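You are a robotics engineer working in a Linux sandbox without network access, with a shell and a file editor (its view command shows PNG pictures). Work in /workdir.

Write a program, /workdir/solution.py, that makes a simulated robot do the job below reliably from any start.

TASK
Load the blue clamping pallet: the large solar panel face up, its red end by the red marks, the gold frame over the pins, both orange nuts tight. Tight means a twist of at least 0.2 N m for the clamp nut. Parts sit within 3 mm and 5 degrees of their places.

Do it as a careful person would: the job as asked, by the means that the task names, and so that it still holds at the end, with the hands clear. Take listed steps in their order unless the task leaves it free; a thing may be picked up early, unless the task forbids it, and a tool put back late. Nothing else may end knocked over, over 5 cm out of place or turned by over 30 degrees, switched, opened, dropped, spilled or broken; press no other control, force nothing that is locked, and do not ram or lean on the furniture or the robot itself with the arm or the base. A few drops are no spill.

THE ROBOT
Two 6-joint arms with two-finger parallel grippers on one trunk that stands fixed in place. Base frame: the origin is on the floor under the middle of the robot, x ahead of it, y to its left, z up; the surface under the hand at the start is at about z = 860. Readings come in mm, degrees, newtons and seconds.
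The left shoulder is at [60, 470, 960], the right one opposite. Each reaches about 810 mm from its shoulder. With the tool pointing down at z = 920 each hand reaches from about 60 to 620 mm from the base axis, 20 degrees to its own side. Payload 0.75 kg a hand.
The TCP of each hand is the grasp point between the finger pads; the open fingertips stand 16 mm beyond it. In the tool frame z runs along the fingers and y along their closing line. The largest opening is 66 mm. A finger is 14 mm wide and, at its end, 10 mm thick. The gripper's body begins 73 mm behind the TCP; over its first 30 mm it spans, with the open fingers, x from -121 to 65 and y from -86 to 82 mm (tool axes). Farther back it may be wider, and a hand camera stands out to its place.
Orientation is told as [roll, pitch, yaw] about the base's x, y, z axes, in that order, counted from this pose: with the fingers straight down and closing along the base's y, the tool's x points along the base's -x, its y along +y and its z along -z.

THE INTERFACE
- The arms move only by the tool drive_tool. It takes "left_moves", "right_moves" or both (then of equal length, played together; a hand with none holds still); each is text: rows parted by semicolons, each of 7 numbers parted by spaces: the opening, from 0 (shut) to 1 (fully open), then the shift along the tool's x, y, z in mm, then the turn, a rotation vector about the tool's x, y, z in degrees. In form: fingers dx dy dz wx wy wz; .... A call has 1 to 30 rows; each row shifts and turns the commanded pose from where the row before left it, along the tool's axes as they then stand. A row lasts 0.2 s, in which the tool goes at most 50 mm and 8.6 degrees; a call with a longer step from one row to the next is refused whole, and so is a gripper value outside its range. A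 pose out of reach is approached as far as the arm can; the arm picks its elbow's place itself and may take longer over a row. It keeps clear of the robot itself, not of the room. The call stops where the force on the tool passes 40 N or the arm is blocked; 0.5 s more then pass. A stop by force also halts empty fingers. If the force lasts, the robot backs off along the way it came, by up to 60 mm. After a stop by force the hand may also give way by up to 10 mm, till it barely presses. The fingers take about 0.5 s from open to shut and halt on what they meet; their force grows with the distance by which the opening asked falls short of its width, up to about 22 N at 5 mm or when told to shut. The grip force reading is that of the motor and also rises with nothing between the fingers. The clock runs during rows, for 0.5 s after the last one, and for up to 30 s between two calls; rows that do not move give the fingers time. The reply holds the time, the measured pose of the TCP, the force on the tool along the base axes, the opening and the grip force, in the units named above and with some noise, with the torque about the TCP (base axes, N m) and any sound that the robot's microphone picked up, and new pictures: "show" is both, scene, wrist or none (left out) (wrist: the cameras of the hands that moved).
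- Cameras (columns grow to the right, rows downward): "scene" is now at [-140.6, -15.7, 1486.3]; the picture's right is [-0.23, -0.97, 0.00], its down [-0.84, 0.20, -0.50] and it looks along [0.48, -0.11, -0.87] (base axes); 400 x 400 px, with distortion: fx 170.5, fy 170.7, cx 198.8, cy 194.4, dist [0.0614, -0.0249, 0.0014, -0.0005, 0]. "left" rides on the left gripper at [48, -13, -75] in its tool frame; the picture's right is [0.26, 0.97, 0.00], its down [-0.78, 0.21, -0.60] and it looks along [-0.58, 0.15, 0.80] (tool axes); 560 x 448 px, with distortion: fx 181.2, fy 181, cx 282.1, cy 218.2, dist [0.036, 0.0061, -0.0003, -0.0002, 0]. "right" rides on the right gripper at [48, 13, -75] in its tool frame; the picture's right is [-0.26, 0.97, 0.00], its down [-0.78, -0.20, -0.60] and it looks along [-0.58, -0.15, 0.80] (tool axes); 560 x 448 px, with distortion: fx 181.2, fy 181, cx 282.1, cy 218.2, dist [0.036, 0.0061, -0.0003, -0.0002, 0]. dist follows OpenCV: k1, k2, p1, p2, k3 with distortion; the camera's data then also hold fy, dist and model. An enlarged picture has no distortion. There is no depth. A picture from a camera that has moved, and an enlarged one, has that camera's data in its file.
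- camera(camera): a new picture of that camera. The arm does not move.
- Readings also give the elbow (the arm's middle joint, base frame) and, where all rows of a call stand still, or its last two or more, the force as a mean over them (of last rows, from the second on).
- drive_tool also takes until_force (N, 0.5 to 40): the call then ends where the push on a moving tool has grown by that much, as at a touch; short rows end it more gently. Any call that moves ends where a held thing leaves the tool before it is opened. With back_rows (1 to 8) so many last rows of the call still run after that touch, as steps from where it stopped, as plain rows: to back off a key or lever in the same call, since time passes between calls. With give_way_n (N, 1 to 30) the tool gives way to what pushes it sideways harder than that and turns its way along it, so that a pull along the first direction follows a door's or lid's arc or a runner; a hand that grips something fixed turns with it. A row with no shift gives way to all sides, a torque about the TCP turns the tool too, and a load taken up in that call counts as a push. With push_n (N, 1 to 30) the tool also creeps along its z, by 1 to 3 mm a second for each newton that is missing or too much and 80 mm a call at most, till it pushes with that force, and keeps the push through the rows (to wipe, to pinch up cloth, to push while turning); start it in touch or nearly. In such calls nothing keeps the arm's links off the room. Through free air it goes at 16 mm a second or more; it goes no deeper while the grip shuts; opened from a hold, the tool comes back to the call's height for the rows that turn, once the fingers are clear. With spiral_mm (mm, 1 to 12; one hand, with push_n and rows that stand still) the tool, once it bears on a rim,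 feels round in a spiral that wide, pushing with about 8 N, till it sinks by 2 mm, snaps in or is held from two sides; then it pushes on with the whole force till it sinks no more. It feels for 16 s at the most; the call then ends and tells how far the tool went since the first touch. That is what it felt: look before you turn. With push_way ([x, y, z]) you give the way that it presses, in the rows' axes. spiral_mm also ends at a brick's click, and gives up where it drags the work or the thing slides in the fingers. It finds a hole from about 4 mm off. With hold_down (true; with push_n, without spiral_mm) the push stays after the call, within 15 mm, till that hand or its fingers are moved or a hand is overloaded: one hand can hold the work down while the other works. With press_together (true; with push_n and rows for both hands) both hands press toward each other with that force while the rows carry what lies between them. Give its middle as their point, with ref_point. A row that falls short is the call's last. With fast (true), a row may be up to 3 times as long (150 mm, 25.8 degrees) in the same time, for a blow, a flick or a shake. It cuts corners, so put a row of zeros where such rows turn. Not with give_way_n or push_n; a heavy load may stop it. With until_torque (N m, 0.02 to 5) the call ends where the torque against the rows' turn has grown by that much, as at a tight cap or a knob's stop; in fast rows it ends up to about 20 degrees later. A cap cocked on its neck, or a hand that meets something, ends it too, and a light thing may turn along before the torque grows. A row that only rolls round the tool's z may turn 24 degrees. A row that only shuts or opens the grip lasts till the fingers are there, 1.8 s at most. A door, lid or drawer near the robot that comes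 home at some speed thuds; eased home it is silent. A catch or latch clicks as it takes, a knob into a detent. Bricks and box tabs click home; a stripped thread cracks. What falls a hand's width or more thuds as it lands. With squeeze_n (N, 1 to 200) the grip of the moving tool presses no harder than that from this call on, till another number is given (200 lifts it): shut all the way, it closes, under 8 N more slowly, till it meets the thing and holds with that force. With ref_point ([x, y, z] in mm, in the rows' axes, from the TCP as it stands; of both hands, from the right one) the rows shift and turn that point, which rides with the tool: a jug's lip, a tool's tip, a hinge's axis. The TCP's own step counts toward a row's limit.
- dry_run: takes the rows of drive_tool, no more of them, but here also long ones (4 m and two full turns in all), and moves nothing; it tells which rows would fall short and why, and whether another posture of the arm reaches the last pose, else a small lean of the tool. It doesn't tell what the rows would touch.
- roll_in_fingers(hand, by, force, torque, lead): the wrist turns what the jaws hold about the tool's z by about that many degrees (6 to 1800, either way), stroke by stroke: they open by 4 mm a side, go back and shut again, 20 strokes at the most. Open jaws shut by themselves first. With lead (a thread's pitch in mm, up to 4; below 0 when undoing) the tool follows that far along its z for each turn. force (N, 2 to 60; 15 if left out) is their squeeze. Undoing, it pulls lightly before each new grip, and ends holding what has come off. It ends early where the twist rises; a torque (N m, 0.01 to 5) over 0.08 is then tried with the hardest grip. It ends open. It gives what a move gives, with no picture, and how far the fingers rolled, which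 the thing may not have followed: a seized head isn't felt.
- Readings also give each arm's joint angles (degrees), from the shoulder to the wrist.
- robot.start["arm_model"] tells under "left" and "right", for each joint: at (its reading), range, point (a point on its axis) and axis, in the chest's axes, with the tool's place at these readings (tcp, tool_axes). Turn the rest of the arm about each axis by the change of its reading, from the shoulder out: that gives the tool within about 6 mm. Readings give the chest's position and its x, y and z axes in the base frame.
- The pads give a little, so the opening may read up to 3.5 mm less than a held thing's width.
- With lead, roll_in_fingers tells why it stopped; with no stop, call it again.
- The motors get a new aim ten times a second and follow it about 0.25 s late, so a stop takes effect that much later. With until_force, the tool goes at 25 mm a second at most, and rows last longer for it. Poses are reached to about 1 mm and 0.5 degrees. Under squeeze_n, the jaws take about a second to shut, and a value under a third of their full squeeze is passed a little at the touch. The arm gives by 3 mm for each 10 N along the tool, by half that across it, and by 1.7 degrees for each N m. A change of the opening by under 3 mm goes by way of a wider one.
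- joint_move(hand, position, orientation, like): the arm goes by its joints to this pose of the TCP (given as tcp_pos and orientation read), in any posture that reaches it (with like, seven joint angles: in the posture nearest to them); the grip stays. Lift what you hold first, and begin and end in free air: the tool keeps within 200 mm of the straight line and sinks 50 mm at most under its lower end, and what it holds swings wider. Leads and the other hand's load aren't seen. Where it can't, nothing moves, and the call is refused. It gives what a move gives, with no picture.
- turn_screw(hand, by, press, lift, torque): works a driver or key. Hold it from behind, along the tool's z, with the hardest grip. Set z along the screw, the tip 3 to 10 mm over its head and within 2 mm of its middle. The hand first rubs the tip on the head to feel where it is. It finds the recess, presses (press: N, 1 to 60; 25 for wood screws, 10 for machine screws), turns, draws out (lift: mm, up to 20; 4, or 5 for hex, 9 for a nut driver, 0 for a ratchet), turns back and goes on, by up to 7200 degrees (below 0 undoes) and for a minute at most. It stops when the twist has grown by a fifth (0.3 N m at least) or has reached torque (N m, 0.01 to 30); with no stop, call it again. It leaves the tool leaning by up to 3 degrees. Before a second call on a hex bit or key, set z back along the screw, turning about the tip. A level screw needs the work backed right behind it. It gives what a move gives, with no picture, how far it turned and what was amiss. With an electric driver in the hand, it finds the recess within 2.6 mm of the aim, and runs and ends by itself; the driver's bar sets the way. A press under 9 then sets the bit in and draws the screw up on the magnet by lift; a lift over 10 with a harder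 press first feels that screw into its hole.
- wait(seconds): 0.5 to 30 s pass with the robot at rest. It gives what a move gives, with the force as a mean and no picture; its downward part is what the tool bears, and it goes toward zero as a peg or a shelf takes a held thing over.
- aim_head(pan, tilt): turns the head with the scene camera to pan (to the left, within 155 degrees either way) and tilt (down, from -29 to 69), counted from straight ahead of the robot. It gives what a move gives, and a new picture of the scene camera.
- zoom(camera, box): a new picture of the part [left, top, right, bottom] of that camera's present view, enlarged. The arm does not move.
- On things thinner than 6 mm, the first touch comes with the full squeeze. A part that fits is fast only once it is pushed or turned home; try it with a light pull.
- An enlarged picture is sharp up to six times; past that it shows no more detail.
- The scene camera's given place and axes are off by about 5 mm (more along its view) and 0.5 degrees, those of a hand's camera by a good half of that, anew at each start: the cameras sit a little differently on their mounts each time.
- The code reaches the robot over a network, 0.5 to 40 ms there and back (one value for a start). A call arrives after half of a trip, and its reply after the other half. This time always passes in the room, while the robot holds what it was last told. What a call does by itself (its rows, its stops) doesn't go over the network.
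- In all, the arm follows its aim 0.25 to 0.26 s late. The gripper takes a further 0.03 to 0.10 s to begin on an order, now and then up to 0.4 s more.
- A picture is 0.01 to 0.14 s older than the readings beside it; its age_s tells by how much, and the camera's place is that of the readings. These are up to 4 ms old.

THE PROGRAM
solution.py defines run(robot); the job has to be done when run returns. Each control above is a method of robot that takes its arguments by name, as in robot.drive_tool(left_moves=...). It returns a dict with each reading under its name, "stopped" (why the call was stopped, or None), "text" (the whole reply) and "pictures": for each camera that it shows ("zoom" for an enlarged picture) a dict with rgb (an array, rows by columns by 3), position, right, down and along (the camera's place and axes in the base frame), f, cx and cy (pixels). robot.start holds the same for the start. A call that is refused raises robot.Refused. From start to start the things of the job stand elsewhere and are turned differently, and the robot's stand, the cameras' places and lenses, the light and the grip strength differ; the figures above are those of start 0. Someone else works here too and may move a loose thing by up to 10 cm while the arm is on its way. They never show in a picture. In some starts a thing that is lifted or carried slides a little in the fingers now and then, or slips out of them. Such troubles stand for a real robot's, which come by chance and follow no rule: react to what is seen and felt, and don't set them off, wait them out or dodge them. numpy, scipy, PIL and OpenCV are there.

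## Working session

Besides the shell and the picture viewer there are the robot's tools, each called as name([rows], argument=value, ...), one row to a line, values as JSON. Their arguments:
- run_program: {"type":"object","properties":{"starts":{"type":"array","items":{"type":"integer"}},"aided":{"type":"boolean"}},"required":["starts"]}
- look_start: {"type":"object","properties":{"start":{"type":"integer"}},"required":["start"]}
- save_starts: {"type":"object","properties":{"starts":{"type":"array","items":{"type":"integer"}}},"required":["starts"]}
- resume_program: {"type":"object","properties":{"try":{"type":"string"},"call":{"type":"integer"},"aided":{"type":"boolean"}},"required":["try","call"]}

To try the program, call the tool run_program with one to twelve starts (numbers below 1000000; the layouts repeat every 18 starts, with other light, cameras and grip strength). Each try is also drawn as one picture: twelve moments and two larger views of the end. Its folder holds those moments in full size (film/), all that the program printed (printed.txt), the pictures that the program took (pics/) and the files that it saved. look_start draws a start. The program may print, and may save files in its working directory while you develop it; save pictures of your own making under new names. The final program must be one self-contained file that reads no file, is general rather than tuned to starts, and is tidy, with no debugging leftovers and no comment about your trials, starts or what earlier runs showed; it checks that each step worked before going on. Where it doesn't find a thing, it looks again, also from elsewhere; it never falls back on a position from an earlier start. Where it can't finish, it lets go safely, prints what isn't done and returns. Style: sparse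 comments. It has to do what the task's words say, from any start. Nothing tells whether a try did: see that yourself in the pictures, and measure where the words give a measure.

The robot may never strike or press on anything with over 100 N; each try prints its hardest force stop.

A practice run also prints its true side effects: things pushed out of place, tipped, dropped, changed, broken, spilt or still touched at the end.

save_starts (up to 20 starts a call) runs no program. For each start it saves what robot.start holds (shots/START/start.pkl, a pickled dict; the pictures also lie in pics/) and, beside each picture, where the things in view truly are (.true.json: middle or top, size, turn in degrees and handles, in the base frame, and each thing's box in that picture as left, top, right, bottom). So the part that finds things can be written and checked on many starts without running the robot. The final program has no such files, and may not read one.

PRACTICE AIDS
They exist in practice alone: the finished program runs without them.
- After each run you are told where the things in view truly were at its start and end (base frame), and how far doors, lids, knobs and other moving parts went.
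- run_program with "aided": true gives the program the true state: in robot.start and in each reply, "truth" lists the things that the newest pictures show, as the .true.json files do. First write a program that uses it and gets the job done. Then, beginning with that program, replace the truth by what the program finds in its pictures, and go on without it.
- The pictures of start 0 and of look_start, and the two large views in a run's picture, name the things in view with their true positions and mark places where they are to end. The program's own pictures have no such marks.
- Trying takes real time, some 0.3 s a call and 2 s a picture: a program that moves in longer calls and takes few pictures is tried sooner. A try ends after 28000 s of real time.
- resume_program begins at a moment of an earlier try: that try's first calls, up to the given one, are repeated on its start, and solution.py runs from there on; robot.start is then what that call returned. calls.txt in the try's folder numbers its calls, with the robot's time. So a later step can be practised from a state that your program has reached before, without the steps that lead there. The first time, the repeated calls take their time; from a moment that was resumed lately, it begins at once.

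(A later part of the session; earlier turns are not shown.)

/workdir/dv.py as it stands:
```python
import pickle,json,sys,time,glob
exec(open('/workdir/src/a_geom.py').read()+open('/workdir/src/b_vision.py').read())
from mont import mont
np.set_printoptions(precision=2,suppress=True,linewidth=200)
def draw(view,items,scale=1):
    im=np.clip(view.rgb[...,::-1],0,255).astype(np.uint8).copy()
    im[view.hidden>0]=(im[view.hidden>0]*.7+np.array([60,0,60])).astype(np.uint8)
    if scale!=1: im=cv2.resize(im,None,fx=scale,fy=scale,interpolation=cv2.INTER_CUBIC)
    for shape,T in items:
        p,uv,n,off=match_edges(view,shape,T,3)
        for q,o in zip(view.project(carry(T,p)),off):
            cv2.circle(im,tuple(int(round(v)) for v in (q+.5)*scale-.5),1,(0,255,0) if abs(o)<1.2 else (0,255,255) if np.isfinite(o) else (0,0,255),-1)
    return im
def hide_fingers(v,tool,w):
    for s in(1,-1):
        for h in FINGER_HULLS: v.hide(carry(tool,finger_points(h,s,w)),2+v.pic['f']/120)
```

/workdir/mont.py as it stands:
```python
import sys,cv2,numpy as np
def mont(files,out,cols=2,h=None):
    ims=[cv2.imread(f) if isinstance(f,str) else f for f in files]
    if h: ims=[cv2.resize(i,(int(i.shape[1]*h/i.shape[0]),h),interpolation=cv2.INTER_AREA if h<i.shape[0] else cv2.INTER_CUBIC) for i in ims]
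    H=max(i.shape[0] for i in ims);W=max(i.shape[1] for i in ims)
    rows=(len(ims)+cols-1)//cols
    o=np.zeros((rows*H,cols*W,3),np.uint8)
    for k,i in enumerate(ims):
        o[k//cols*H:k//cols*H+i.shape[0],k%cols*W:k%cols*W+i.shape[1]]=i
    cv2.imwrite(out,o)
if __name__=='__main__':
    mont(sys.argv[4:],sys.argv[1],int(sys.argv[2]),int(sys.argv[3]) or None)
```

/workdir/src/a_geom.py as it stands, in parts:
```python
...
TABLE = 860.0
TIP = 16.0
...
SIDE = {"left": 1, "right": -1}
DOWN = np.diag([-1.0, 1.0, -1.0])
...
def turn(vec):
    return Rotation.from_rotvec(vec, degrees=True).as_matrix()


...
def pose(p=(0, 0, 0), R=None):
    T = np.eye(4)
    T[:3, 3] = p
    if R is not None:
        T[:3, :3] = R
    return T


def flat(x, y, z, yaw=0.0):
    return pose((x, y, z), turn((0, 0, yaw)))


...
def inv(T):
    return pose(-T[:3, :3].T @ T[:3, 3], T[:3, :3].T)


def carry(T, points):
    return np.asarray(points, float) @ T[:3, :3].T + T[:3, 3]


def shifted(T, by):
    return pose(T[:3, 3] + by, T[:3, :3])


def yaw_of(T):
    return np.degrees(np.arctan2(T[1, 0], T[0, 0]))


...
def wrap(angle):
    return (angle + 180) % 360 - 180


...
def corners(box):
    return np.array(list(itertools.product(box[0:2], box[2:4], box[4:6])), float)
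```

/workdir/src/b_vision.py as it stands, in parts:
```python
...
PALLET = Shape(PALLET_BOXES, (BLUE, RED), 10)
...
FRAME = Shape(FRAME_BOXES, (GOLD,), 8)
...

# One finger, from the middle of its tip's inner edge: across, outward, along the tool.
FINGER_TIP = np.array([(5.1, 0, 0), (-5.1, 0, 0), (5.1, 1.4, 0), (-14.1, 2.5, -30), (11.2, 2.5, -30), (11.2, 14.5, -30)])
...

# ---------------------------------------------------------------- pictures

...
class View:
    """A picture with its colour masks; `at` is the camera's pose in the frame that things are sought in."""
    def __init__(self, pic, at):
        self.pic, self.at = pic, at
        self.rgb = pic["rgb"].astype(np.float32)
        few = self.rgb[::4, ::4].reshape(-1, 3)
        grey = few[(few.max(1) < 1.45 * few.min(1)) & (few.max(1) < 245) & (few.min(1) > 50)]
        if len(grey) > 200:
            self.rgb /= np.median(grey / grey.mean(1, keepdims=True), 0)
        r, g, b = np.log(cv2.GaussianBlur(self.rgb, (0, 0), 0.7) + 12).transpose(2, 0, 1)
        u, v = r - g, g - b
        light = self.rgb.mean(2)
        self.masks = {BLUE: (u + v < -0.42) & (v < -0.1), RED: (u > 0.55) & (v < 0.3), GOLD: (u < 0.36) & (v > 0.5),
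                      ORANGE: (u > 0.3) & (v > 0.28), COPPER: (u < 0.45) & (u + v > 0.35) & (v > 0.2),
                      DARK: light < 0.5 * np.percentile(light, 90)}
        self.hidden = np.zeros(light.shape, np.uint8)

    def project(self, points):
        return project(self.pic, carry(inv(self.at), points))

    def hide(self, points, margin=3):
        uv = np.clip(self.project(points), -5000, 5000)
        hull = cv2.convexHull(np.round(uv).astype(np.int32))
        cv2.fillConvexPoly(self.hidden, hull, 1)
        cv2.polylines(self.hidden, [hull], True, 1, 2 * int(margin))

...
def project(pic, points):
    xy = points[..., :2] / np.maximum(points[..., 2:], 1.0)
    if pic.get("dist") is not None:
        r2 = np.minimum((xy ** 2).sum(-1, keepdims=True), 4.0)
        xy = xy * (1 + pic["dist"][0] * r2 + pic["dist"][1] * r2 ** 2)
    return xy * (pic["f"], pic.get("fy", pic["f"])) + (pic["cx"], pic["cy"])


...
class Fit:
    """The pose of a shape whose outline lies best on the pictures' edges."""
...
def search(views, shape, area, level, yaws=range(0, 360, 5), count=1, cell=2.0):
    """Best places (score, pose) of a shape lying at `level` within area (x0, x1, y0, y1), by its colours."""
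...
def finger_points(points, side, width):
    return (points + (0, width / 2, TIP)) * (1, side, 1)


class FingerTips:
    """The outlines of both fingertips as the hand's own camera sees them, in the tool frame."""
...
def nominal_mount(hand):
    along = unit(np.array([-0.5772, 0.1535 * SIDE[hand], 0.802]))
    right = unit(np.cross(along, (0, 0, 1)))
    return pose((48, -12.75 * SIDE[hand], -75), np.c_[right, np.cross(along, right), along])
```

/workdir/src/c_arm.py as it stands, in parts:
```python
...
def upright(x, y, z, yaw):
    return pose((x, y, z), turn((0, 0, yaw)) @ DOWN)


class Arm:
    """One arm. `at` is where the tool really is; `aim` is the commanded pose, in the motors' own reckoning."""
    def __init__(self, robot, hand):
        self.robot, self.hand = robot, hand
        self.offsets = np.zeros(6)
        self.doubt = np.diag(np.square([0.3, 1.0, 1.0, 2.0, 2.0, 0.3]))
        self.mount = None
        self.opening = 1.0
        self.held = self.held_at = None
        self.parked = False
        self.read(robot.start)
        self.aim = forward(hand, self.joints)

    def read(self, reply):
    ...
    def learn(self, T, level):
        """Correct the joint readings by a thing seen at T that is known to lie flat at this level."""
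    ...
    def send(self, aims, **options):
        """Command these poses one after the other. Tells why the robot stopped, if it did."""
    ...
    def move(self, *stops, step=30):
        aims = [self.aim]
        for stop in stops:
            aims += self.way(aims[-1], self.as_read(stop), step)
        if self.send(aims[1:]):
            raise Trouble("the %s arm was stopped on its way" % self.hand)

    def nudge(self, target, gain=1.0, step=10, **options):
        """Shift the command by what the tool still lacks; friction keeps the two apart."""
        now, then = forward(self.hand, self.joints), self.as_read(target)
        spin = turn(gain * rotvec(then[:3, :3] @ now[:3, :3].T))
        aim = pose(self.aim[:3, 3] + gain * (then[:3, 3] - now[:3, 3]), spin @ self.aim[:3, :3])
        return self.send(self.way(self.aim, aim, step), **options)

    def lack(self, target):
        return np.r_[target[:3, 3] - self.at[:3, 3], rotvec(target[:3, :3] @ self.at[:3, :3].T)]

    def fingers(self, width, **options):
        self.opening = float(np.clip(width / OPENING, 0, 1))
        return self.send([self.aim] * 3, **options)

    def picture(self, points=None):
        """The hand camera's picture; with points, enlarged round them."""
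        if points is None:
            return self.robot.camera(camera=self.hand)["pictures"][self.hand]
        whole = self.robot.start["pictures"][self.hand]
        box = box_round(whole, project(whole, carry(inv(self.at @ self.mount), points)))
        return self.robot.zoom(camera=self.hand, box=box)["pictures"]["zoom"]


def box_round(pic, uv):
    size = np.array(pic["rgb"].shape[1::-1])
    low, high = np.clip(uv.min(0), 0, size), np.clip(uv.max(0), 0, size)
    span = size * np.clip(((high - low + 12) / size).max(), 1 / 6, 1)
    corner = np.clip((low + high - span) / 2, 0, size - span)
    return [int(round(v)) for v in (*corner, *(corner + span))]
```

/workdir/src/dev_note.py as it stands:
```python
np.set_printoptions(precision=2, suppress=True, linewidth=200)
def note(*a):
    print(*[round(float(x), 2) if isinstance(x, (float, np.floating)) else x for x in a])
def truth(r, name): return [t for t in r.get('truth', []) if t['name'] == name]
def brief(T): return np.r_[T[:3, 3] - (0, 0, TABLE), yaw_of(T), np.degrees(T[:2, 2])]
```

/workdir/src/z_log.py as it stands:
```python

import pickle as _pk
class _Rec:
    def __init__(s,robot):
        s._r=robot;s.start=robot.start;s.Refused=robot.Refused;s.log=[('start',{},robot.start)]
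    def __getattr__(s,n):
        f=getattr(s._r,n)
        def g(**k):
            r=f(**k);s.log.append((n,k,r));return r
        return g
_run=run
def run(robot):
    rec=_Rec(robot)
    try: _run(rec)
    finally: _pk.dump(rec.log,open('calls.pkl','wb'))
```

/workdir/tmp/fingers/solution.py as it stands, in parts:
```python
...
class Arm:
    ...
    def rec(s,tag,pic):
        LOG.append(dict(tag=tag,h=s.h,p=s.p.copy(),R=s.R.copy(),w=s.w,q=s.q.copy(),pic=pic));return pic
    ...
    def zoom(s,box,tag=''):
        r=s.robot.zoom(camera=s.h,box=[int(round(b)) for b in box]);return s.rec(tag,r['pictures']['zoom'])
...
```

View /workdir/tmp/m.png

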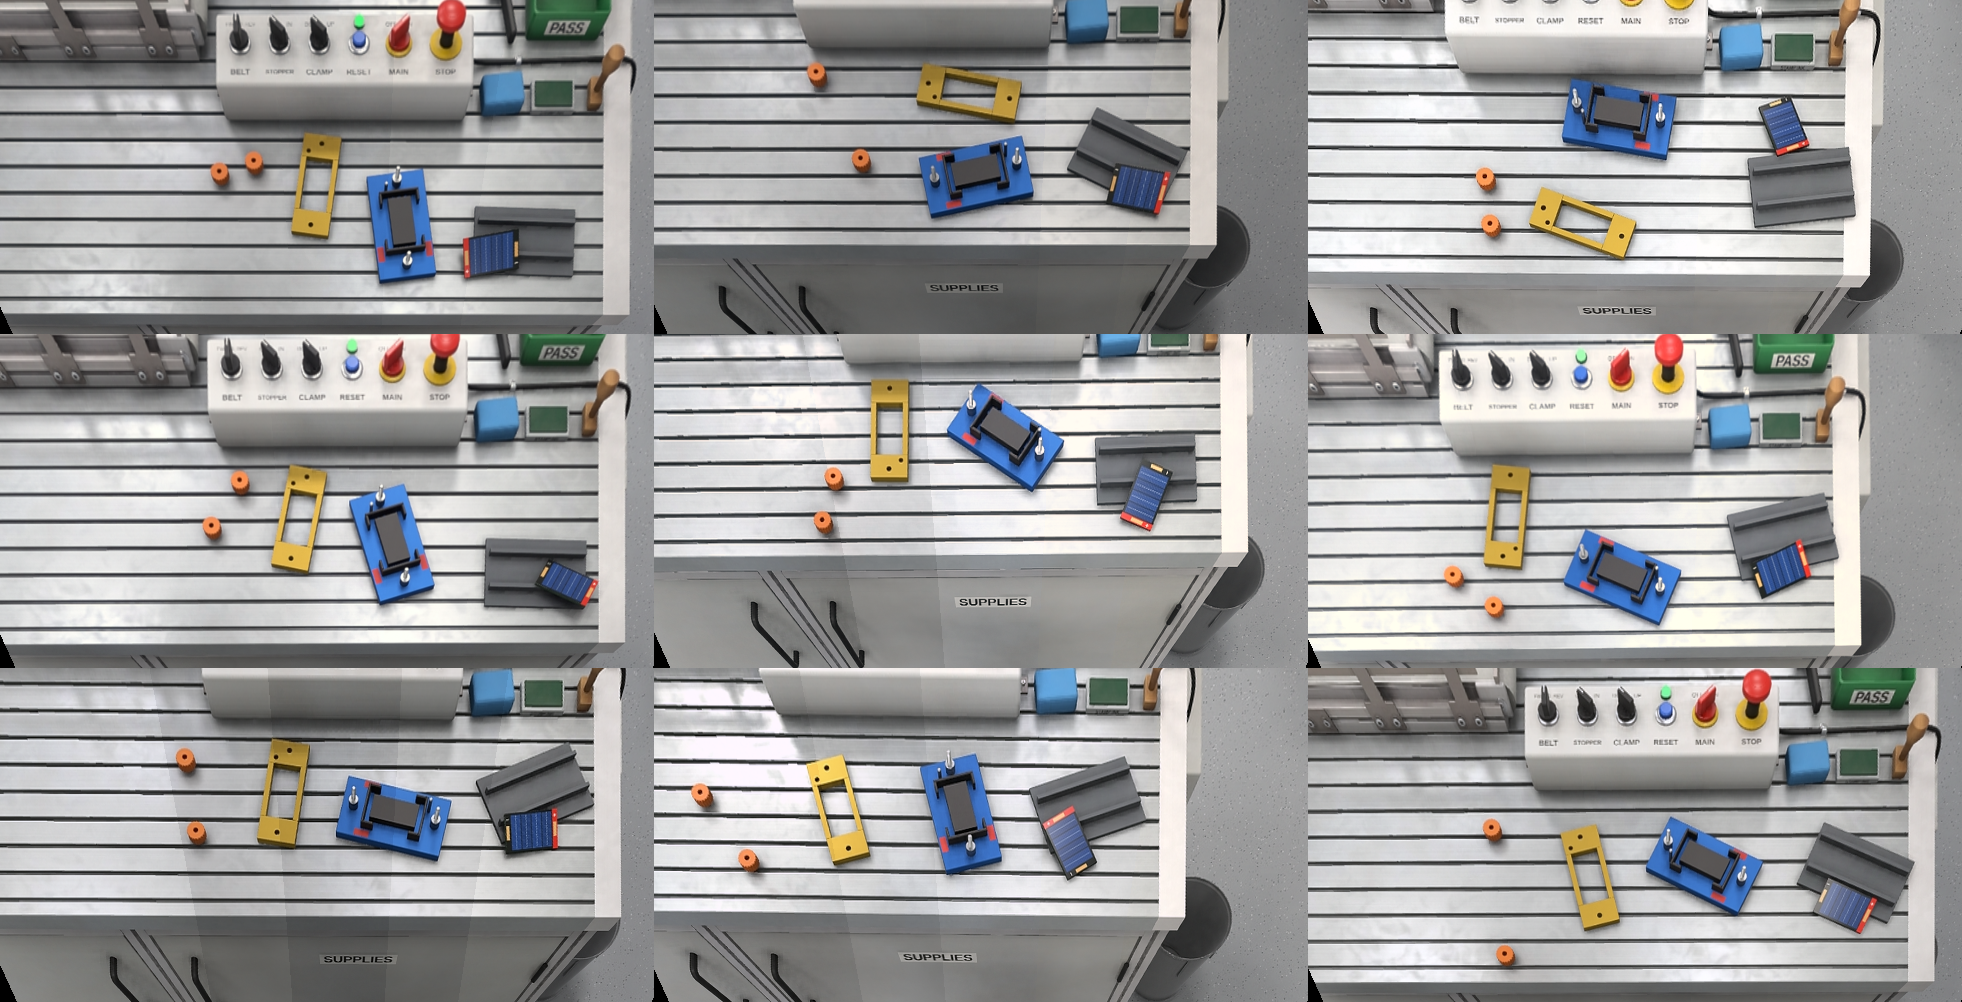

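```bash
cd /workdir && python3 - <<'E'
s=open('src/b_vision.py').read()
a=s.index('# One finger');b=s.index('# ---------------------------------------------------------------- pictures')
s=s[:a]+'''# One finger, from its tip: along the tool's x, outward from its inner face, along the tool's z.
FINGER_TIP = np.array([(8.3, 0, 0), (-1.9, 0, 0), (8.3, 1.4, 0), (-10.9, 2.5, -30), (14.4, 2.5, -30), (14.4, 14.5, -30)])
FINGER_HULLS = [np.vstack([FINGER_TIP, [(-17, 4, -47), (18, 4, -44), (18, 20, -44), (-17, 20, -47)]]),
                np.array([(x, y, z) for y in (3, 23) for x, z in ((18, -41), (25, -45), (29, -52), (26, -64), (-22, -64), (-17, -45))]),
                corners((-22, 24, 3, 24, -80, -62))]


'''+s[b:]
open('src/b_vision.py','w').write(s)
s=open('src/c_arm.py').read()
a=s.index('    def picture(');b=s.index('def box_round')
s=s[:a]+'''    def view(self, points=None):
        """The hand camera's picture with the fingers masked; with points, enlarged round them."""
        if points is None:
            pic = self.robot.camera(camera=self.hand)["pictures"][self.hand]
        else:
            whole = self.robot.start["pictures"][self.hand]
            box = box_round(whole, project(whole, carry(inv(self.at @ self.mount), points)))
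            pic = self.robot.zoom(camera=self.hand, box=box)["pictures"]["zoom"]
        view = View(pic, self.at @ self.mount)
        for side, hull in itertools.product((1, -1), FINGER_HULLS):
            view.hide(carry(self.at, finger_points(hull, side, self.width)), 2 + pic["f"] / 120)
        VIEWS.append(dict(pic=pic, at=view.at, tool=self.at, hidden=view.hidden, w=self.width, h=self.hand))  # dev
        return view

    def find_camera(self):
        """Where the camera sits on the hand, from its picture of the open fingertips."""
        pic = self.robot.zoom(camera=self.hand, box=[170, 120, 390, 295])["pictures"]["zoom"]
        fit = Fit([View(pic, self.mount)], FingerTips(self.width), np.eye(4), (4, 4, 4, 0.2, 0.2, 0.2), (40, 25, 12, 6, 3, 3))
        note("camera", self.hand, (inv(fit.T) @ self.mount)[:3, 3], fit.share)  # dev
        if fit.share > 0.6:
            self.mount = inv(fit.T) @ self.mount
        return fit.share > 0.6


'''+s[b:]
s=s.replace("self.mount = None","self.mount = nominal_mount(hand)")
open('src/c_arm.py','w').write(s)
s=open('src/z_log.py').read()
s=s.replace("finally: _pk.dump(rec.log,open('calls.pkl','wb'))","finally:\n        _pk.dump(rec.log,open('calls.pkl','wb'));_pk.dump(VIEWS,open('views.pkl','wb'))")
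open('src/z_log.py','w').write(s)
E
echo "VIEWS = []" >> src/dev_note.py
cat > src/exp.py <<'E'
def lean_pose(p, yaw, lean):
    return pose(p, turn((0, 0, yaw)) @ turn((0, -lean, 0)) @ DOWN) @ pose((0, 0, -TIP))
def run(robot):
    arms = {h: Arm(robot, h) for h in SIDE}
    arms["left"].move(upright(300, 440, 1080, -20))
    a = arms["right"]
    t = truth(robot.start, "large solar panel")[0]
    p = truth(robot.start, "clamping pallet")[0]
    P = flat(*p["centre"][:2], TABLE, p["yaw"])
    a.move(upright(360, -250, 1080, 20)); a.find_camera()
    def cal():
        v = a.view(); sc, T = search([v], PALLET, (P[0, 3] - 40, P[0, 3] + 40, P[1, 3] - 40, P[1, 3] + 40), TABLE)[0]
        T = Fit([v], PALLET, T).T
        f = Fit([a.view(carry(T, PALLET.corners))], PALLET, T)
        T = a.learn(f.T, TABLE); print("pallet", round(f.share, 2), brief(f.T), brief(T), a.offsets)
    a.move(upright(P[0, 3] - 70, P[1, 3] - 70, 1000, 45)); cal()
    yaw = wrap(2 * (t["yaw"] - 30)) / 2 + 30
    for z, lean, dy in ((70, 0, 0), (40, 0, 0), (40, 25, 0), (45, 0, 90)):
        a.move(lean_pose((*t["centre"][:2], t["centre"][2] + z), yaw + dy, lean))
        a.view(carry(flat(*t["centre"]), corners((-55, 55, -55, 55, 0, 0))))
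    if abs(P[0, 3] - 401) < 2:
        for lean, w in ((0, 50), (15, 25), (30, 40), (45, 8), (-15, 56)):
            spot = (300, -130, TABLE + 25)
            a.move(shifted(lean_pose(spot, 45, lean), (0, 0, 30)), lean_pose(spot, 45, lean)); a.fingers(w); cal()
            out = []
            for k in range(25):
                a.send([shifted(a.aim, (0, 0, -2))])
                out.append((carry(a.at, (0, 0, TIP))[2] - TABLE, a.force[2]))
                if k > 3 and a.force[2] > 17: break
            print(lean, " ".join("%.1f/%.0f" % o for o in out[-9:])); cal()
            a.move(shifted(a.at, (0, 0, 30)))
E
cat src/a_geom.py src/b_vision.py src/c_arm.py src/dev_note.py src/exp.py src/z_log.py > solution.py
```

```text
(no output)
```

run_program(starts=[15], aided=true)

```text
start 15: the program ran to its end; ended at 111 s after 146 calls; force stops 0; side effects: none; picture: runs/011_start15/film.png
truly, at the start (base frame, mm): clamping pallet middle [401.0, -69.0, 878.0], turned 64.0 degrees; large solar panel middle [340.0, -280.0, 866.0], turned 66.0 degrees; clamp frame middle [386.0, 104.0, 864.0], turned 14.0 degrees; clamp nut middle [265.0, 230.0, 867.0], turned 162.0 degrees; clamp nut middle [455.0, 251.0, 867.0], turned 51.0 degrees; belt switch middle [575.0, 155.0, 924.0], turned to 50.0 degrees (shut 0.0, open 100.0); stopper switch middle [575.0, 100.0, 924.0], turned to 0.0 degrees (shut 0.0, open 90.0); clamp switch middle [575.0, 45.0, 924.0], turned to 0.0 degrees (shut 0.0, open 90.0); emergency stop button middle [575.0, -130.0, 939.0], slid to 0.0 (shut 0.0, open 8.0); main switch middle [575.0, -65.0, 923.0], turned to 90.0 degrees (shut 0.0, open 90.0); ribbed parts board middle [393.0, -298.0, 867.0], turned -114.0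 degrees; reset button middle [575.0, -10.0, 917.0], slid to -0.0 (shut 0.0, open 4.0); wiping sponge middle [550.0, -222.0, 871.0]; ink pad middle [553.0, -300.0, 865.0], turned -90.0 degrees
truly, at the end (base frame, mm): clamping pallet middle [401.0, -69.0, 878.0], turned 64.0 degrees; large solar panel middle [340.0, -280.0, 866.0], turned 66.0 degrees; clamp frame middle [386.0, 104.0, 864.0], turned 14.0 degrees; clamp nut middle [265.0, 230.0, 867.0], turned 162.0 degrees; clamp nut middle [455.0, 251.0, 867.0], turned 51.0 degrees; ribbed parts board middle [393.0, -298.0, 867.0], turned -114.0 degrees; emergency stop button middle [575.0, -130.0, 939.0], slid to 0.0 (shut 0.0, open 8.0); main switch middle [575.0, -65.0, 923.0], turned to 90.0 degrees (shut 0.0, open 90.0); ink pad middle [553.0, -300.0, 865.0], turned -90.0 degrees; clamp switch middle [575.0, 45.0, 924.0], turned to 0.0 degrees (shut 0.0, open 90.0); stopper switch middle [575.0, 100.0, 924.0], turned to 0.0 degrees (shut 0.0, open 90.0); belt switch middle [575.0, 155.0, 924.0], turned to 50.0 degrees (shut 0.0, open 100.0); antistatic brush middle [692.0, -222.0, 869.0], turned 10.0 degrees; pass bin middle [680.0, -315.0, 877.0], turned -90.0 degrees; cracked solar panel middle [750.0, -120.0, 861.0], turned -70.0 degrees; supplies cupboard door middle [260.0, -30.0, 463.0], turned to 0.0 degrees (shut 0.0, open 110.0)
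truly, parts that move: belt switch turns from 0 (shut) to 100 (open) degrees: 50 at the start, 50 to 50 on the way, 50 at the end; stopper switch turns from 0 (shut) to 90 (open) degrees: 0 at the start, 0 to 0 on the way, 0 at the end; clamp switch turns from 0 (shut) to 90 (open) degrees: 0 at the start, 0 to 0 on the way, 0 at the end; emergency stop button slides from 0 (shut) to 8 (open) mm: 0 at the start, 0 to 0 on the way, 0 at the end; main switch turns from 0 (shut) to 90 (open) degrees: 90 at the start, 90 to 90 on the way, 90 at the end; reset button slides from 0 (shut) to 4 (open) mm: -0 at the start, -0 to -0 on the way, -0 at the end; supplies cupboard door turns from 0 (shut) to 110 (open) degrees: 0 at the start, 0 to 0 on the way, 0 at the end
camera right [ 48.72  13.79 -74.38] 0.15
pallet 0.97 [420.17 -81.54  -6.14  63.54  -2.05   3.9 ] [407.87 -60.04   0.95  63.12  -0.07   0.06] [-0.   -0.41 -0.36  4.01 -0.93  0.  ]
pallet 0.91 [408.46 -60.77   1.48  62.98  -0.05  -0.03] [409.29 -59.33   0.53  62.97   0.02   0.01] [ 0.   -0.02 -0.8   4.05 -0.81 -0.  ]
0 12.0/5 9.9/5 7.1/4 5.9/5 3.5/5 1.1/4 0.7/10 0.7/16 0.2/20
pallet 0.94 [409.57 -60.02  -0.01  62.84   0.15   0.28] [409.91 -59.6    0.02  62.82   0.1    0.19] [-0.    0.02 -0.83  4.06 -0.93  0.01]
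pallet 0.86 [409.85 -59.44   2.02  62.8    0.38  -0.54] [407.78 -62.52   0.78  62.96   0.4   -0.28] [-0.   -0.4  -0.09  3.94 -1.03 -0.09]
15 14.9/5 12.8/5 9.8/5 8.3/6 6.7/6 3.7/4 2.9/5 1.8/11 1.6/17
pallet 0.87 [408.26 -62.91   1.05  62.84   0.33  -0.2 ] [408.16 -63.08   0.54  62.92   0.32  -0.1 ] [-0.01 -0.36 -0.06  3.87 -1.03 -0.14]
pallet 0.89 [407.31 -63.76   0.88  62.91   0.67  -0.14] [406.35 -64.75   0.4   63.12   0.6   -0.04] [-0.01 -0.54  0.28  3.79 -1.16 -0.29]
30 9.7/5 7.3/6 5.9/7 3.8/5 2.2/10 2.0/10 2.8/16 2.1/17 2.2/22
pallet 0.25 [349.85 -38.04  -0.84  50.36   0.33   4.31] [348.46 -38.37   0.38  50.1    0.58   3.49] [ 0.   -0.86  0.92  3.88 -2.06  0.32]
pallet 0.8 [ 383.89  -77.29    7.02 -116.67    1.76    0.11] [ 376.72  -81.94    1.74 -115.8     2.33    0.77] [-0.05 -1.58  2.29  3.75 -2.84 -0.1 ]
45 0.8/5 -1.0/4 -3.5/5 -3.6/6 -4.0/9 -3.7/14 -3.8/16 -3.9/16 -3.6/18
pallet 0.0 [ 439. -109.    0. -150.    0.    0.] [ 439. -109.    0. -150.   -0.   -0.] [-0.05 -1.58  2.29  3.75 -2.84 -0.1 ]
pallet 0.84 [405.99 -66.09  -2.66  63.2   -0.67  -0.06] [403.9  -67.85  -0.74  63.25  -0.6   -0.15] [-0.04 -2.23  2.97  3.85 -2.89 -0.19]
-15 12.1/5 9.3/5 7.6/5 5.3/5 3.0/4 2.1/8 2.1/13 1.7/15 1.6/18
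pallet 0.88 [403.37 -68.55  -0.58  63.24  -0.58   0.04] [402.68 -68.75  -0.29  63.28  -0.49  -0.  ] [-0.04 -2.36  3.1   3.94 -2.88 -0.26]
```

```bash
cd /workdir && cat >> dv.py <<'E'
exec(open('/workdir/src/c_arm.py').read()+open('/workdir/src/dev_note.py').read())
def views(run):
    out=[]
    for d in pickle.load(open(f'/workdir/runs/{run}/views.pkl','rb')):
        v=View(d['pic'],d['at']);v.hidden=d['hidden'];v.d=d;out.append(v)
    return out
def calls(run): return pickle.load(open(f'/workdir/runs/{run}/calls.pkl','rb'))
def up(im): return im[::-1,::-1].copy()
E
python3 - <<'E'
exec(open('dv.py').read())
log=calls('011_start15');V=views('011_start15')
pic=[r for n,k,r in log if n=='zoom'][0]['pictures']['zoom']
v=View(pic,nominal_mount('right'));f=Fit([v],FingerTips(66),np.eye(4),(4,4,4,.2,.2,.2),(40,25,12,6,3,3))
ims=[up(draw(v,[(FingerTips(66),np.eye(4))]))]+[up(draw(x,[])) for x in V[2:6]]+[up(draw(V[10],[]))]
mont(ims,'tmp/m.png',3)
E
```

```text
(no output)
```

View /workdir/tmp/m.png

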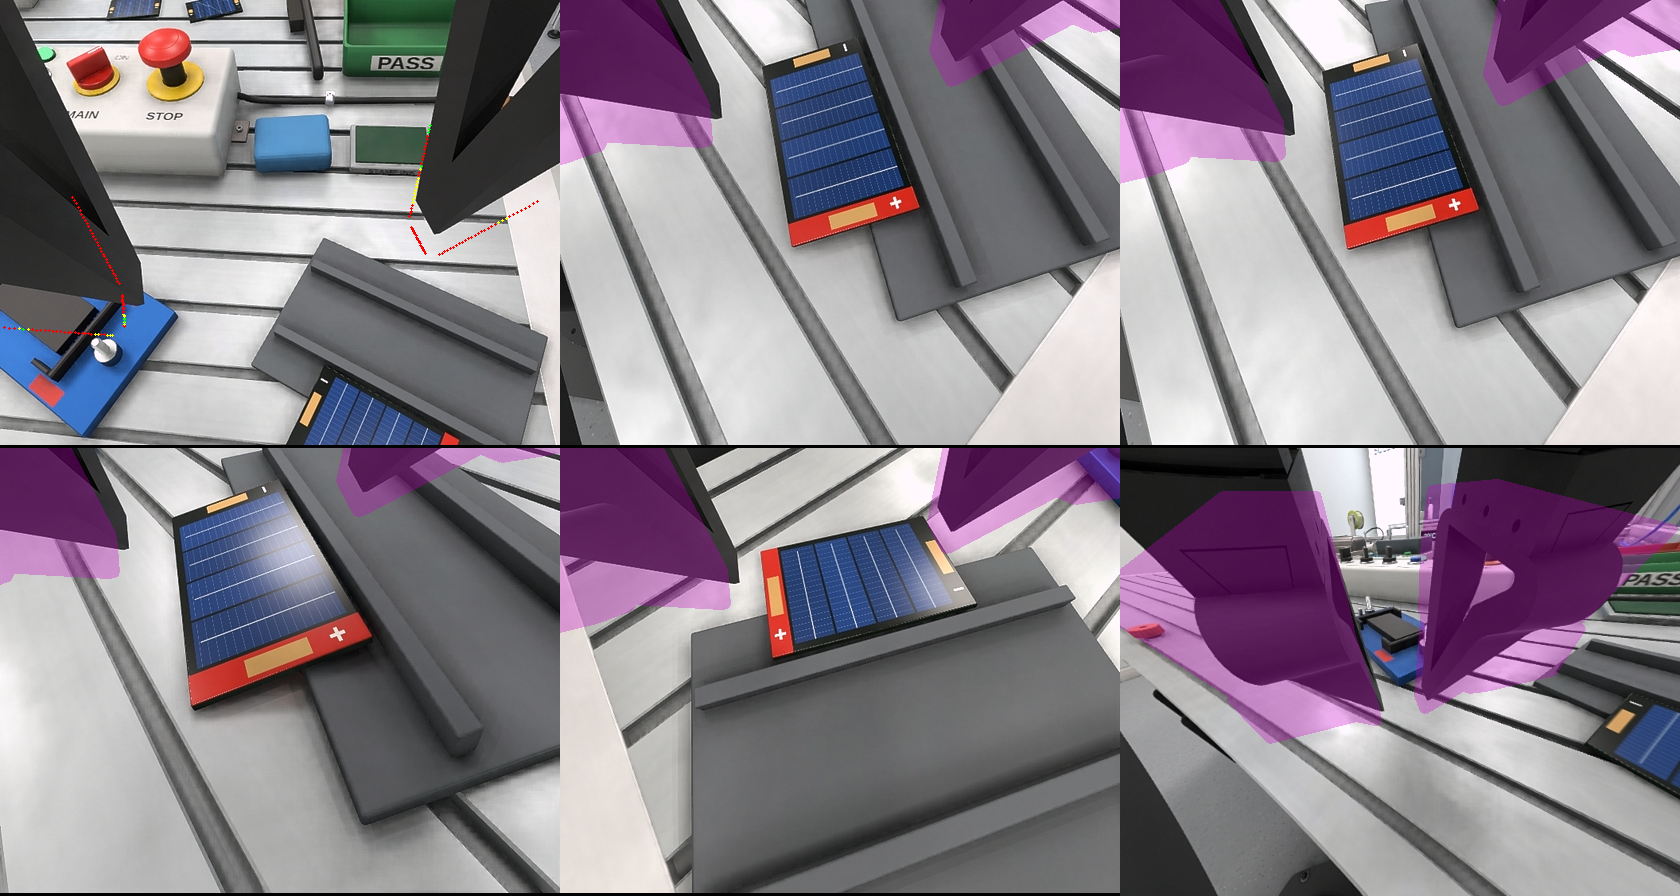

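```bash
cd /workdir && python3 - <<'E'
s=open('src/b_vision.py').read()
s=s.replace("DARK: light < 0.5 * np.percentile(light, 90)}","DARK: light < 0.4 * np.percentile(light, 90)}").replace("light = self.rgb.mean(2)","light = self.rgb.max(2)")
open('src/b_vision.py','w').write(s)
exec(open('dv.py').read())
P=[]
for s in (0,1,2,3,4,5,8,9,15,16):
    P+=[(k['camera'],r['pictures']['zoom']) for n,k,r in calls(f'010_start{s}') if n=='zoom' and k['camera']!='scene']
P.append(('right',[r for n,k,r in calls('011_start15') if n=='zoom'][0]['pictures']['zoom']))
ims=[];M={'left':[],'right':[]}
for h,pic in P:
    v=View(pic,nominal_mount(h));t=time.time()
    fits=[Fit([v],FingerTips(66),pose((x,y,0)),(4,4,4,.2,.2,.2),(25,12,6,3,3)) for x in (-5,0,5) for y in (-4,4)]
    f=max(fits,key=lambda f:f.share);m=(inv(f.T)@nominal_mount(h))[:3,3]
    print(h,m-nominal_mount(h)[:3,3],round(f.share,2),sum(x.share>.7 for x in fits),round(time.time()-t,1))
    if f.share>.7: M[h].append(m-nominal_mount(h)[:3,3])
    ims.append(up(draw(v,[(FingerTips(66),f.T)])))
for h in M: print(h,np.mean(M[h],0),np.std(M[h],0))
mont(ims[-9:],'tmp/m.png',5,260)
E
```

```text
left [-2.93 -3.78 -3.33] 0.95 3 0.1
right [ 1.   -3.05  1.43] 0.91 3 0.1
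left [ 0.13 -2.23 -0.71] 0.95 4 0.1
right [ 1.49 -0.01 -4.73] 0.85 5 0.1
left [2.49 0.35 0.55] 0.93 4 0.1
right [-3.02 -4.    1.93] 0.98 3 0.1
left [1.13 4.13 1.29] 0.93 2 0.1
right [ 2.85 -1.59  2.83] 0.88 3 0.1
left [ 3.74 -1.94 -6.8 ] 0.95 4 0.1
right [ 3.04 -1.82 -3.27] 0.71 3 0.1
left [-1.36  1.58  4.33] 0.95 3 0.1
right [-4.42 -1.41  6.72] 0.99 2 0.1
left [ 1.25 -1.28 -2.44] 0.95 3 0.1
right [ 3.16 -0.59 -5.16] 0.8 4 0.1
left [-5.27  2.96  5.79] 0.93 2 0.1
right [ 4.7   0.7  -4.71] 0.89 4 0.1
left [ 4.76 -3.61 -5.67] 0.98 3 0.1
right [ 5.39  4.21 -0.32] 0.89 2 0.1
left [-1.01 -1.16  1.56] 0.92 4 0.1
right [ 5.21 -0.88 -2.  ] 1.0 4 0.1
right [ 5.36  4.22 -0.26] 0.89 2 0.1
left [ 0.29 -0.5  -0.54] [2.9  2.55 3.87]
right [ 2.25 -0.38 -0.68] [3.17 2.5  3.57]
```

View /workdir/tmp/m.png

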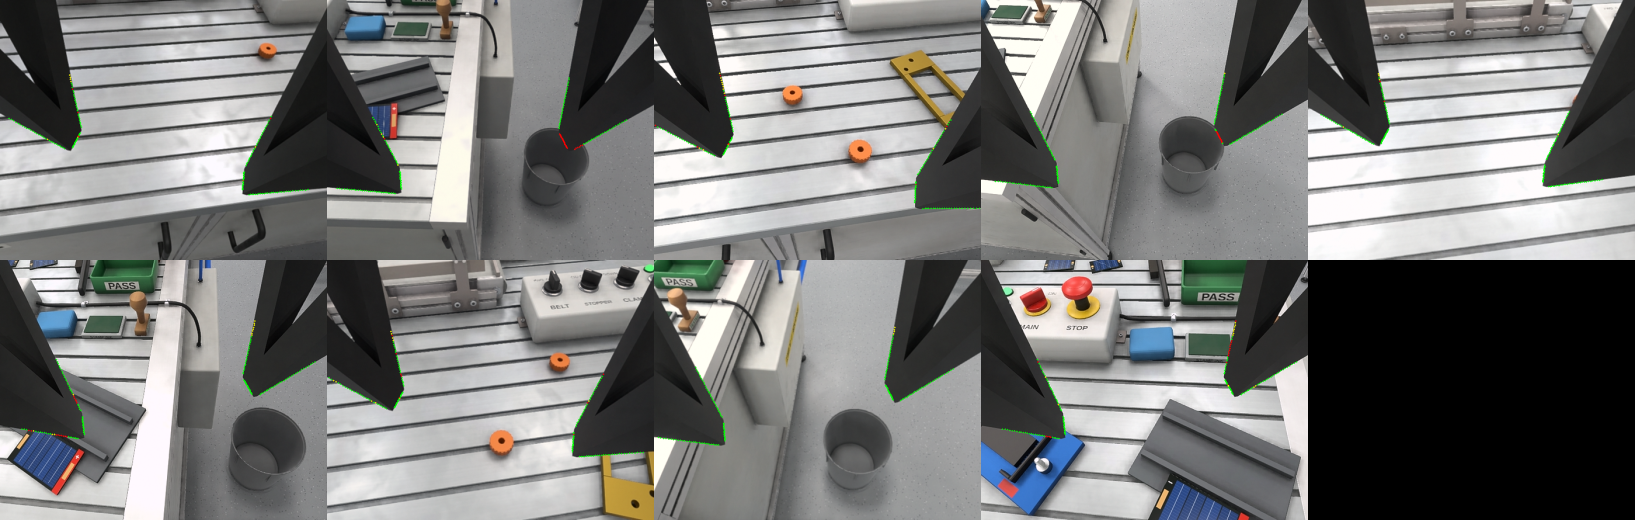

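```bash
cd /workdir && python3 - <<'E'
s=open('src/c_arm.py').read()
s=s.replace('''        fit = Fit([View(pic, self.mount)], FingerTips(self.width), np.eye(4), (4, 4, 4, 0.2, 0.2, 0.2), (40, 25, 12, 6, 3, 3))
''','''        view, tips = View(pic, self.mount), FingerTips(self.width)
        fit = max((Fit([view], tips, pose((x, y, 0)), (4, 4, 4, 0.2, 0.2, 0.2), (25, 12, 6, 3, 3))
                   for x in (-8, -4, 0, 4, 8) for y in (-5, 0, 5)), key=lambda f: f.count)
''')
open('src/c_arm.py','w').write(s)
E
cat > src/exp.py <<'E'
def lean_pose(p, yaw, lean):
    return pose(p, turn((0, 0, yaw)) @ turn((0, -lean, 0)) @ DOWN) @ pose((0, 0, -TIP))
def run(robot):
    arms = {h: Arm(robot, h) for h in SIDE}
    arms["right"].move(upright(300, -440, 1080, 20))
    a = arms["left"]
    p = truth(robot.start, "clamp frame")[0]
    P = flat(*p["centre"][:2], TABLE, p["yaw"])
    a.move(upright(300, 440, 1080, -20)); a.find_camera()
    def cal(P, first=False):
        if first:
            v = a.view(); sc, P = search([v], FRAME, (P[0, 3] - 40, P[0, 3] + 40, P[1, 3] - 40, P[1, 3] + 40), TABLE, range(-90, 90, 5))[0]
            P = Fit([v], FRAME, P).T
        f = Fit([a.view(carry(P, FRAME.corners))], FRAME, P)
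        T = a.learn(f.T, TABLE); print("frame", round(f.share, 2), brief(f.T), a.offsets)
        return T
    a.move(upright(P[0, 3] - 20, P[1, 3], 980, 0)); P = cal(P, True)
    for yaw in (60, 110, 0, -60, -120, -180, -60, 14):
        a.move(upright(P[0, 3], P[1, 3], 950, yaw)); P = cal(P)
    def touch(stop=16):
        out = []
        for k in range(25):
            a.send([shifted(a.aim, (0, 0, -2))])
            out.append((carry(a.at, (0, 0, TIP))[2] - TABLE, a.force[2]))
            if k > 3 and a.force[2] > stop: break
        print(" ".join("%.1f/%.0f" % o for o in out[-5:]))
    for lean in (0, 15, 30, 45, -15):
        spot = carry(P, (-15 if lean >= 0 else 15, 0, 20)); T = lean_pose(spot, yaw_of(P), lean)
        a.move(shifted(T, (0, 0, 20)), T); a.fingers(14); P = cal(P)
        for _ in range(3): a.nudge(T)
        print("lean", lean, end=" "); touch(); P = cal(P)
        a.move(shifted(a.at, (0, 0, 30)))
    T = lean_pose(carry(P, (0, 0, 20)), yaw_of(P), 0); a.move(shifted(T, (0, 0, 10)), T)
    for z in (12, 6.5, 4, 1):
        T = lean_pose(carry(P, (0, 0, z)), yaw_of(P), 0)
        for _ in range(5): a.nudge(T, 0.7)
        if z < 8:
            a.fingers(50); a.send([a.aim] * 3); note(z, a.lack(T), a.width, a.reply["left_gripper_force"], a.force); a.view(carry(P, FRAME.corners)); a.fingers(14)
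    a.move(shifted(a.at, (0, 0, 60)))
E
cat src/a_geom.py src/b_vision.py src/c_arm.py src/dev_note.py src/exp.py src/z_log.py > solution.py
```

```text
(no output)
```

run_program(starts=[15], aided=true)

```text
start 15: the program ran to its end; ended at 143 s after 171 calls; force stops 1, the hardest at 42 N; side effects: none; picture: runs/012_start15/film.png
truly, at the start (base frame, mm): clamping pallet middle [401.0, -69.0, 878.0], turned 64.0 degrees; large solar panel middle [340.0, -280.0, 866.0], turned 66.0 degrees; clamp frame middle [386.0, 104.0, 864.0], turned 14.0 degrees; clamp nut middle [265.0, 230.0, 867.0], turned 162.0 degrees; clamp nut middle [455.0, 251.0, 867.0], turned 51.0 degrees; belt switch middle [575.0, 155.0, 924.0], turned to 50.0 degrees (shut 0.0, open 100.0); stopper switch middle [575.0, 100.0, 924.0], turned to 0.0 degrees (shut 0.0, open 90.0); clamp switch middle [575.0, 45.0, 924.0], turned to 0.0 degrees (shut 0.0, open 90.0); emergency stop button middle [575.0, -130.0, 939.0], slid to 0.0 (shut 0.0, open 8.0); main switch middle [575.0, -65.0, 923.0], turned to 90.0 degrees (shut 0.0, open 90.0); ribbed parts board middle [393.0, -298.0, 867.0], turned -114.0 degrees; reset button middle [575.0, -10.0, 917.0], slid to -0.0 (shut 0.0, open 4.0); wiping sponge middle [550.0, -222.0, 871.0]; ink pad middle [553.0, -300.0, 865.0], turned -90.0 degrees
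truly, at the end (base frame, mm): clamping pallet middle [401.0, -69.0, 878.0], turned 64.0 degrees; large solar panel middle [340.0, -280.0, 866.0], turned 66.0 degrees; clamp frame middle [390.0, 98.0, 864.0], turned 12.0 degrees; clamp nut middle [265.0, 230.0, 867.0], turned 162.0 degrees; clamp nut middle [455.0, 251.0, 867.0], turned 51.0 degrees; stopper switch middle [575.0, 100.0, 924.0], turned to 0.0 degrees (shut 0.0, open 90.0); belt switch middle [575.0, 155.0, 924.0], turned to 50.0 degrees (shut 0.0, open 100.0); clamp switch middle [575.0, 45.0, 924.0], turned to 0.0 degrees (shut 0.0, open 90.0); reset button middle [575.0, -10.0, 917.0], slid to -0.0 (shut 0.0, open 4.0); main switch middle [575.0, -65.0, 923.0], turned to 90.0 degrees (shut 0.0, open 90.0); ribbed parts board middle [393.0, -298.0, 867.0], turned -114.0 degrees; emergency stop button middle [575.0, -130.0, 939.0], slid to 0.0 (shut 0.0, open 8.0); rubber stamp middle [555.0, -362.0, 890.0], turned -2.0 degrees; ink pad middle [553.0, -300.0, 865.0], turned -90.0 degrees; wiping sponge middle [550.0, -222.0, 871.0]; test button middle [771.0, 115.0, 905.0], slid to -0.0 (shut 0.0, open 4.0)
truly, parts that move: belt switch turns from 0 (shut) to 100 (open) degrees: 50 at the start, 50 to 50 on the way, 50 at the end; stopper switch turns from 0 (shut) to 90 (open) degrees: 0 at the start, 0 to 0 on the way, 0 at the end; clamp switch turns from 0 (shut) to 90 (open) degrees: 0 at the start, 0 to 0 on the way, 0 at the end; emergency stop button slides from 0 (shut) to 8 (open) mm: 0 at the start, 0 to 0 on the way, 0 at the end; main switch turns from 0 (shut) to 90 (open) degrees: 90 at the start, 90 to 90 on the way, 90 at the end; reset button slides from 0 (shut) to 4 (open) mm: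 -0 at the start, -0 to -0 on the way, -0 at the end; test button slides from 0 (shut) to 4 (open) mm: -0 at the start, -0 to -0 on the way, -0 at the end
camera left [ 52.63 -16.3  -80.34] 0.98
frame 0.91 [388.39 102.07  -0.08  16.21  -1.61   2.24] [-0.   -0.19  0.13  0.21  2.75  0.  ]
frame 0.74 [378.63 112.97  -1.18  15.94   0.17  -0.9 ] [ 0.01 -0.31  0.18 -0.05  2.43 -0.01]
frame 0.87 [378.95 111.13   0.02  16.65   1.17   0.52] [-0.   -0.31  0.19  0.36  2.29 -0.  ]
frame 0.88 [381.02 111.25   0.69  16.06   0.42  -1.79] [-0.   -0.21  0.07  0.13  1.89  0.  ]
frame 0.78 [382.42 107.33  -0.49  16.08   1.16  -5.22] [-0.   -0.16 -0.13 -0.42  0.97  0.01]
frame 0.8 [384.46 100.4    0.54  15.65   0.81  -0.96] [ 0.01 -0.07 -0.26 -0.43  0.78 -0.  ]
frame 0.91 [384.21 100.89   1.06  16.14  -0.74   0.1 ] [-0.    0.02 -0.3  -0.51  0.88  0.01]
frame 0.81 [385.07  99.82   0.4   16.33   0.44  -3.12] [-0.01  0.16 -0.55 -0.76  0.57  0.01]
frame 0.88 [384.62  97.87   0.31  16.25   0.75  -3.98] [-0.    0.32 -0.87 -1.04  0.2   0.02]
frame 0.72 [385.34  95.47   0.32  16.18   0.56  -3.07] [ 0.    0.55 -1.29 -1.23  0.01 -0.01]
lean 0 3.4/4 2.9/10 2.4/13 2.4/16 2.4/18
frame 0.84 [386.59  92.89   2.79  16.56  -1.6    5.16] [-0.01  0.7  -1.19 -1.    0.58  0.03]
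frame 0.78 [385.9   94.98   0.01  16.19   0.22   0.34] [-0.01  0.74 -1.24 -0.96  0.62  0.08]
lean 15 4.6/4 2.9/6 2.5/10 2.6/13 2.7/16
frame 0.84 [386.35  95.54  -1.43  16.44   1.16  -0.73] [-0.    0.93 -1.7  -0.88  0.67 -0.08]
frame 0.68 [386.17  92.1   -0.2   15.95   0.14   0.29] [ 0.    0.98 -1.78 -0.86  0.73 -0.01]
lean 30 5.7/7 5.4/10 5.5/14 5.1/15 5.3/18
frame 0.84 [386.11  92.     1.59  15.45  -1.12   3.03] [ 0.04  0.68 -1.08 -0.84  0.65  0.81]
frame 0.63 [383.25  94.87  -0.28  14.27  -0.23   2.13] [ 0.07  0.43 -0.64 -0.78  0.54  1.45]
lean 45 12.1/10 11.5/11 12.0/14 11.6/14 12.1/16
frame 0.64 [387.17  93.36  -0.49  13.61  -0.07   1.6 ] [ 0.09  0.32 -0.44 -0.73  0.52  1.84]
frame 0.68 [386.8   98.5   -2.43  12.82  -0.87  -2.  ] [ 0.11  0.29 -0.68 -1.06  0.57  2.17]
lean -15 4.4/4 2.4/4 2.4/11 1.9/14 1.9/16
frame 0.66 [386.05  96.42  -0.99  12.58  -0.59  -0.31] [ 0.11  0.25 -0.67 -1.14  0.61  2.17]
6.5 [ 0.6   0.25 -3.53  0.26  0.17  0.13] 50.1 0.1 [-3.7  4.   0.7]
4 [-1.47  1.02 -6.17  0.69  0.3  -0.14] 50.1 0.2 [-1.2  1.   0.9]
stopped left stopped in row 1 (left hand): the force on the tool passed its limit at 42 N (the readings are from after the stop); the commanded pose is now the measured one [386.96  93.45 885.57] [-1.4  0.5 -0.1]
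1 [-2.07  2.07 -9.07  0.94  0.77 -0.07] 49.9 0.0 [ 2.3 -2.9  1.1]
```

```bash
cd /workdir && python3 - <<'E'
exec(open('dv.py').read())
V=views('012_start15');ims=[]
T=flat(383,108,860,16)
for i in (1,2,5,9,10,11):
    v=V[i];sc,T=search([v],FRAME,(350,420,70,140),TABLE,range(-10,40,2))[0];f=Fit([v],FRAME,T);print(i,f.share,f.count,brief(f.T),f.spread)
    ims.append(up(draw(v,[(FRAME,f.T)])))
mont(ims,'tmp/m.png',3)
E
```

```text
1 0.9124423963133641 396 [388.39 102.08  -0.08  16.21  -1.6    2.19] [0.06 0.04 0.24 0.66 0.24 0.05]
2 0.7463768115942029 309 [378.62 112.97  -1.21  15.95   0.19  -0.94] [0.09 0.08 0.26 0.43 0.29 0.08]
5 0.7811764705882352 332 [382.42 107.32  -0.5   16.08   1.15  -5.2 ] [0.09 0.1  0.24 0.41 0.27 0.11]
9 0.8847926267281107 384 [384.62  97.86   0.3   16.25   0.71  -3.86] [0.09 0.05 0.21 0.86 0.28 0.06]
10 0.8394495412844036 183 [385.68  95.15   3.56  16.41  -2.03   6.95] [0.06 0.13 0.27 0.62 0.2  0.14]
11 0.847953216374269 145 [386.6   92.89   2.83  16.57  -1.62   5.28] [0.05 0.16 0.32 0.71 0.21 0.15]
```

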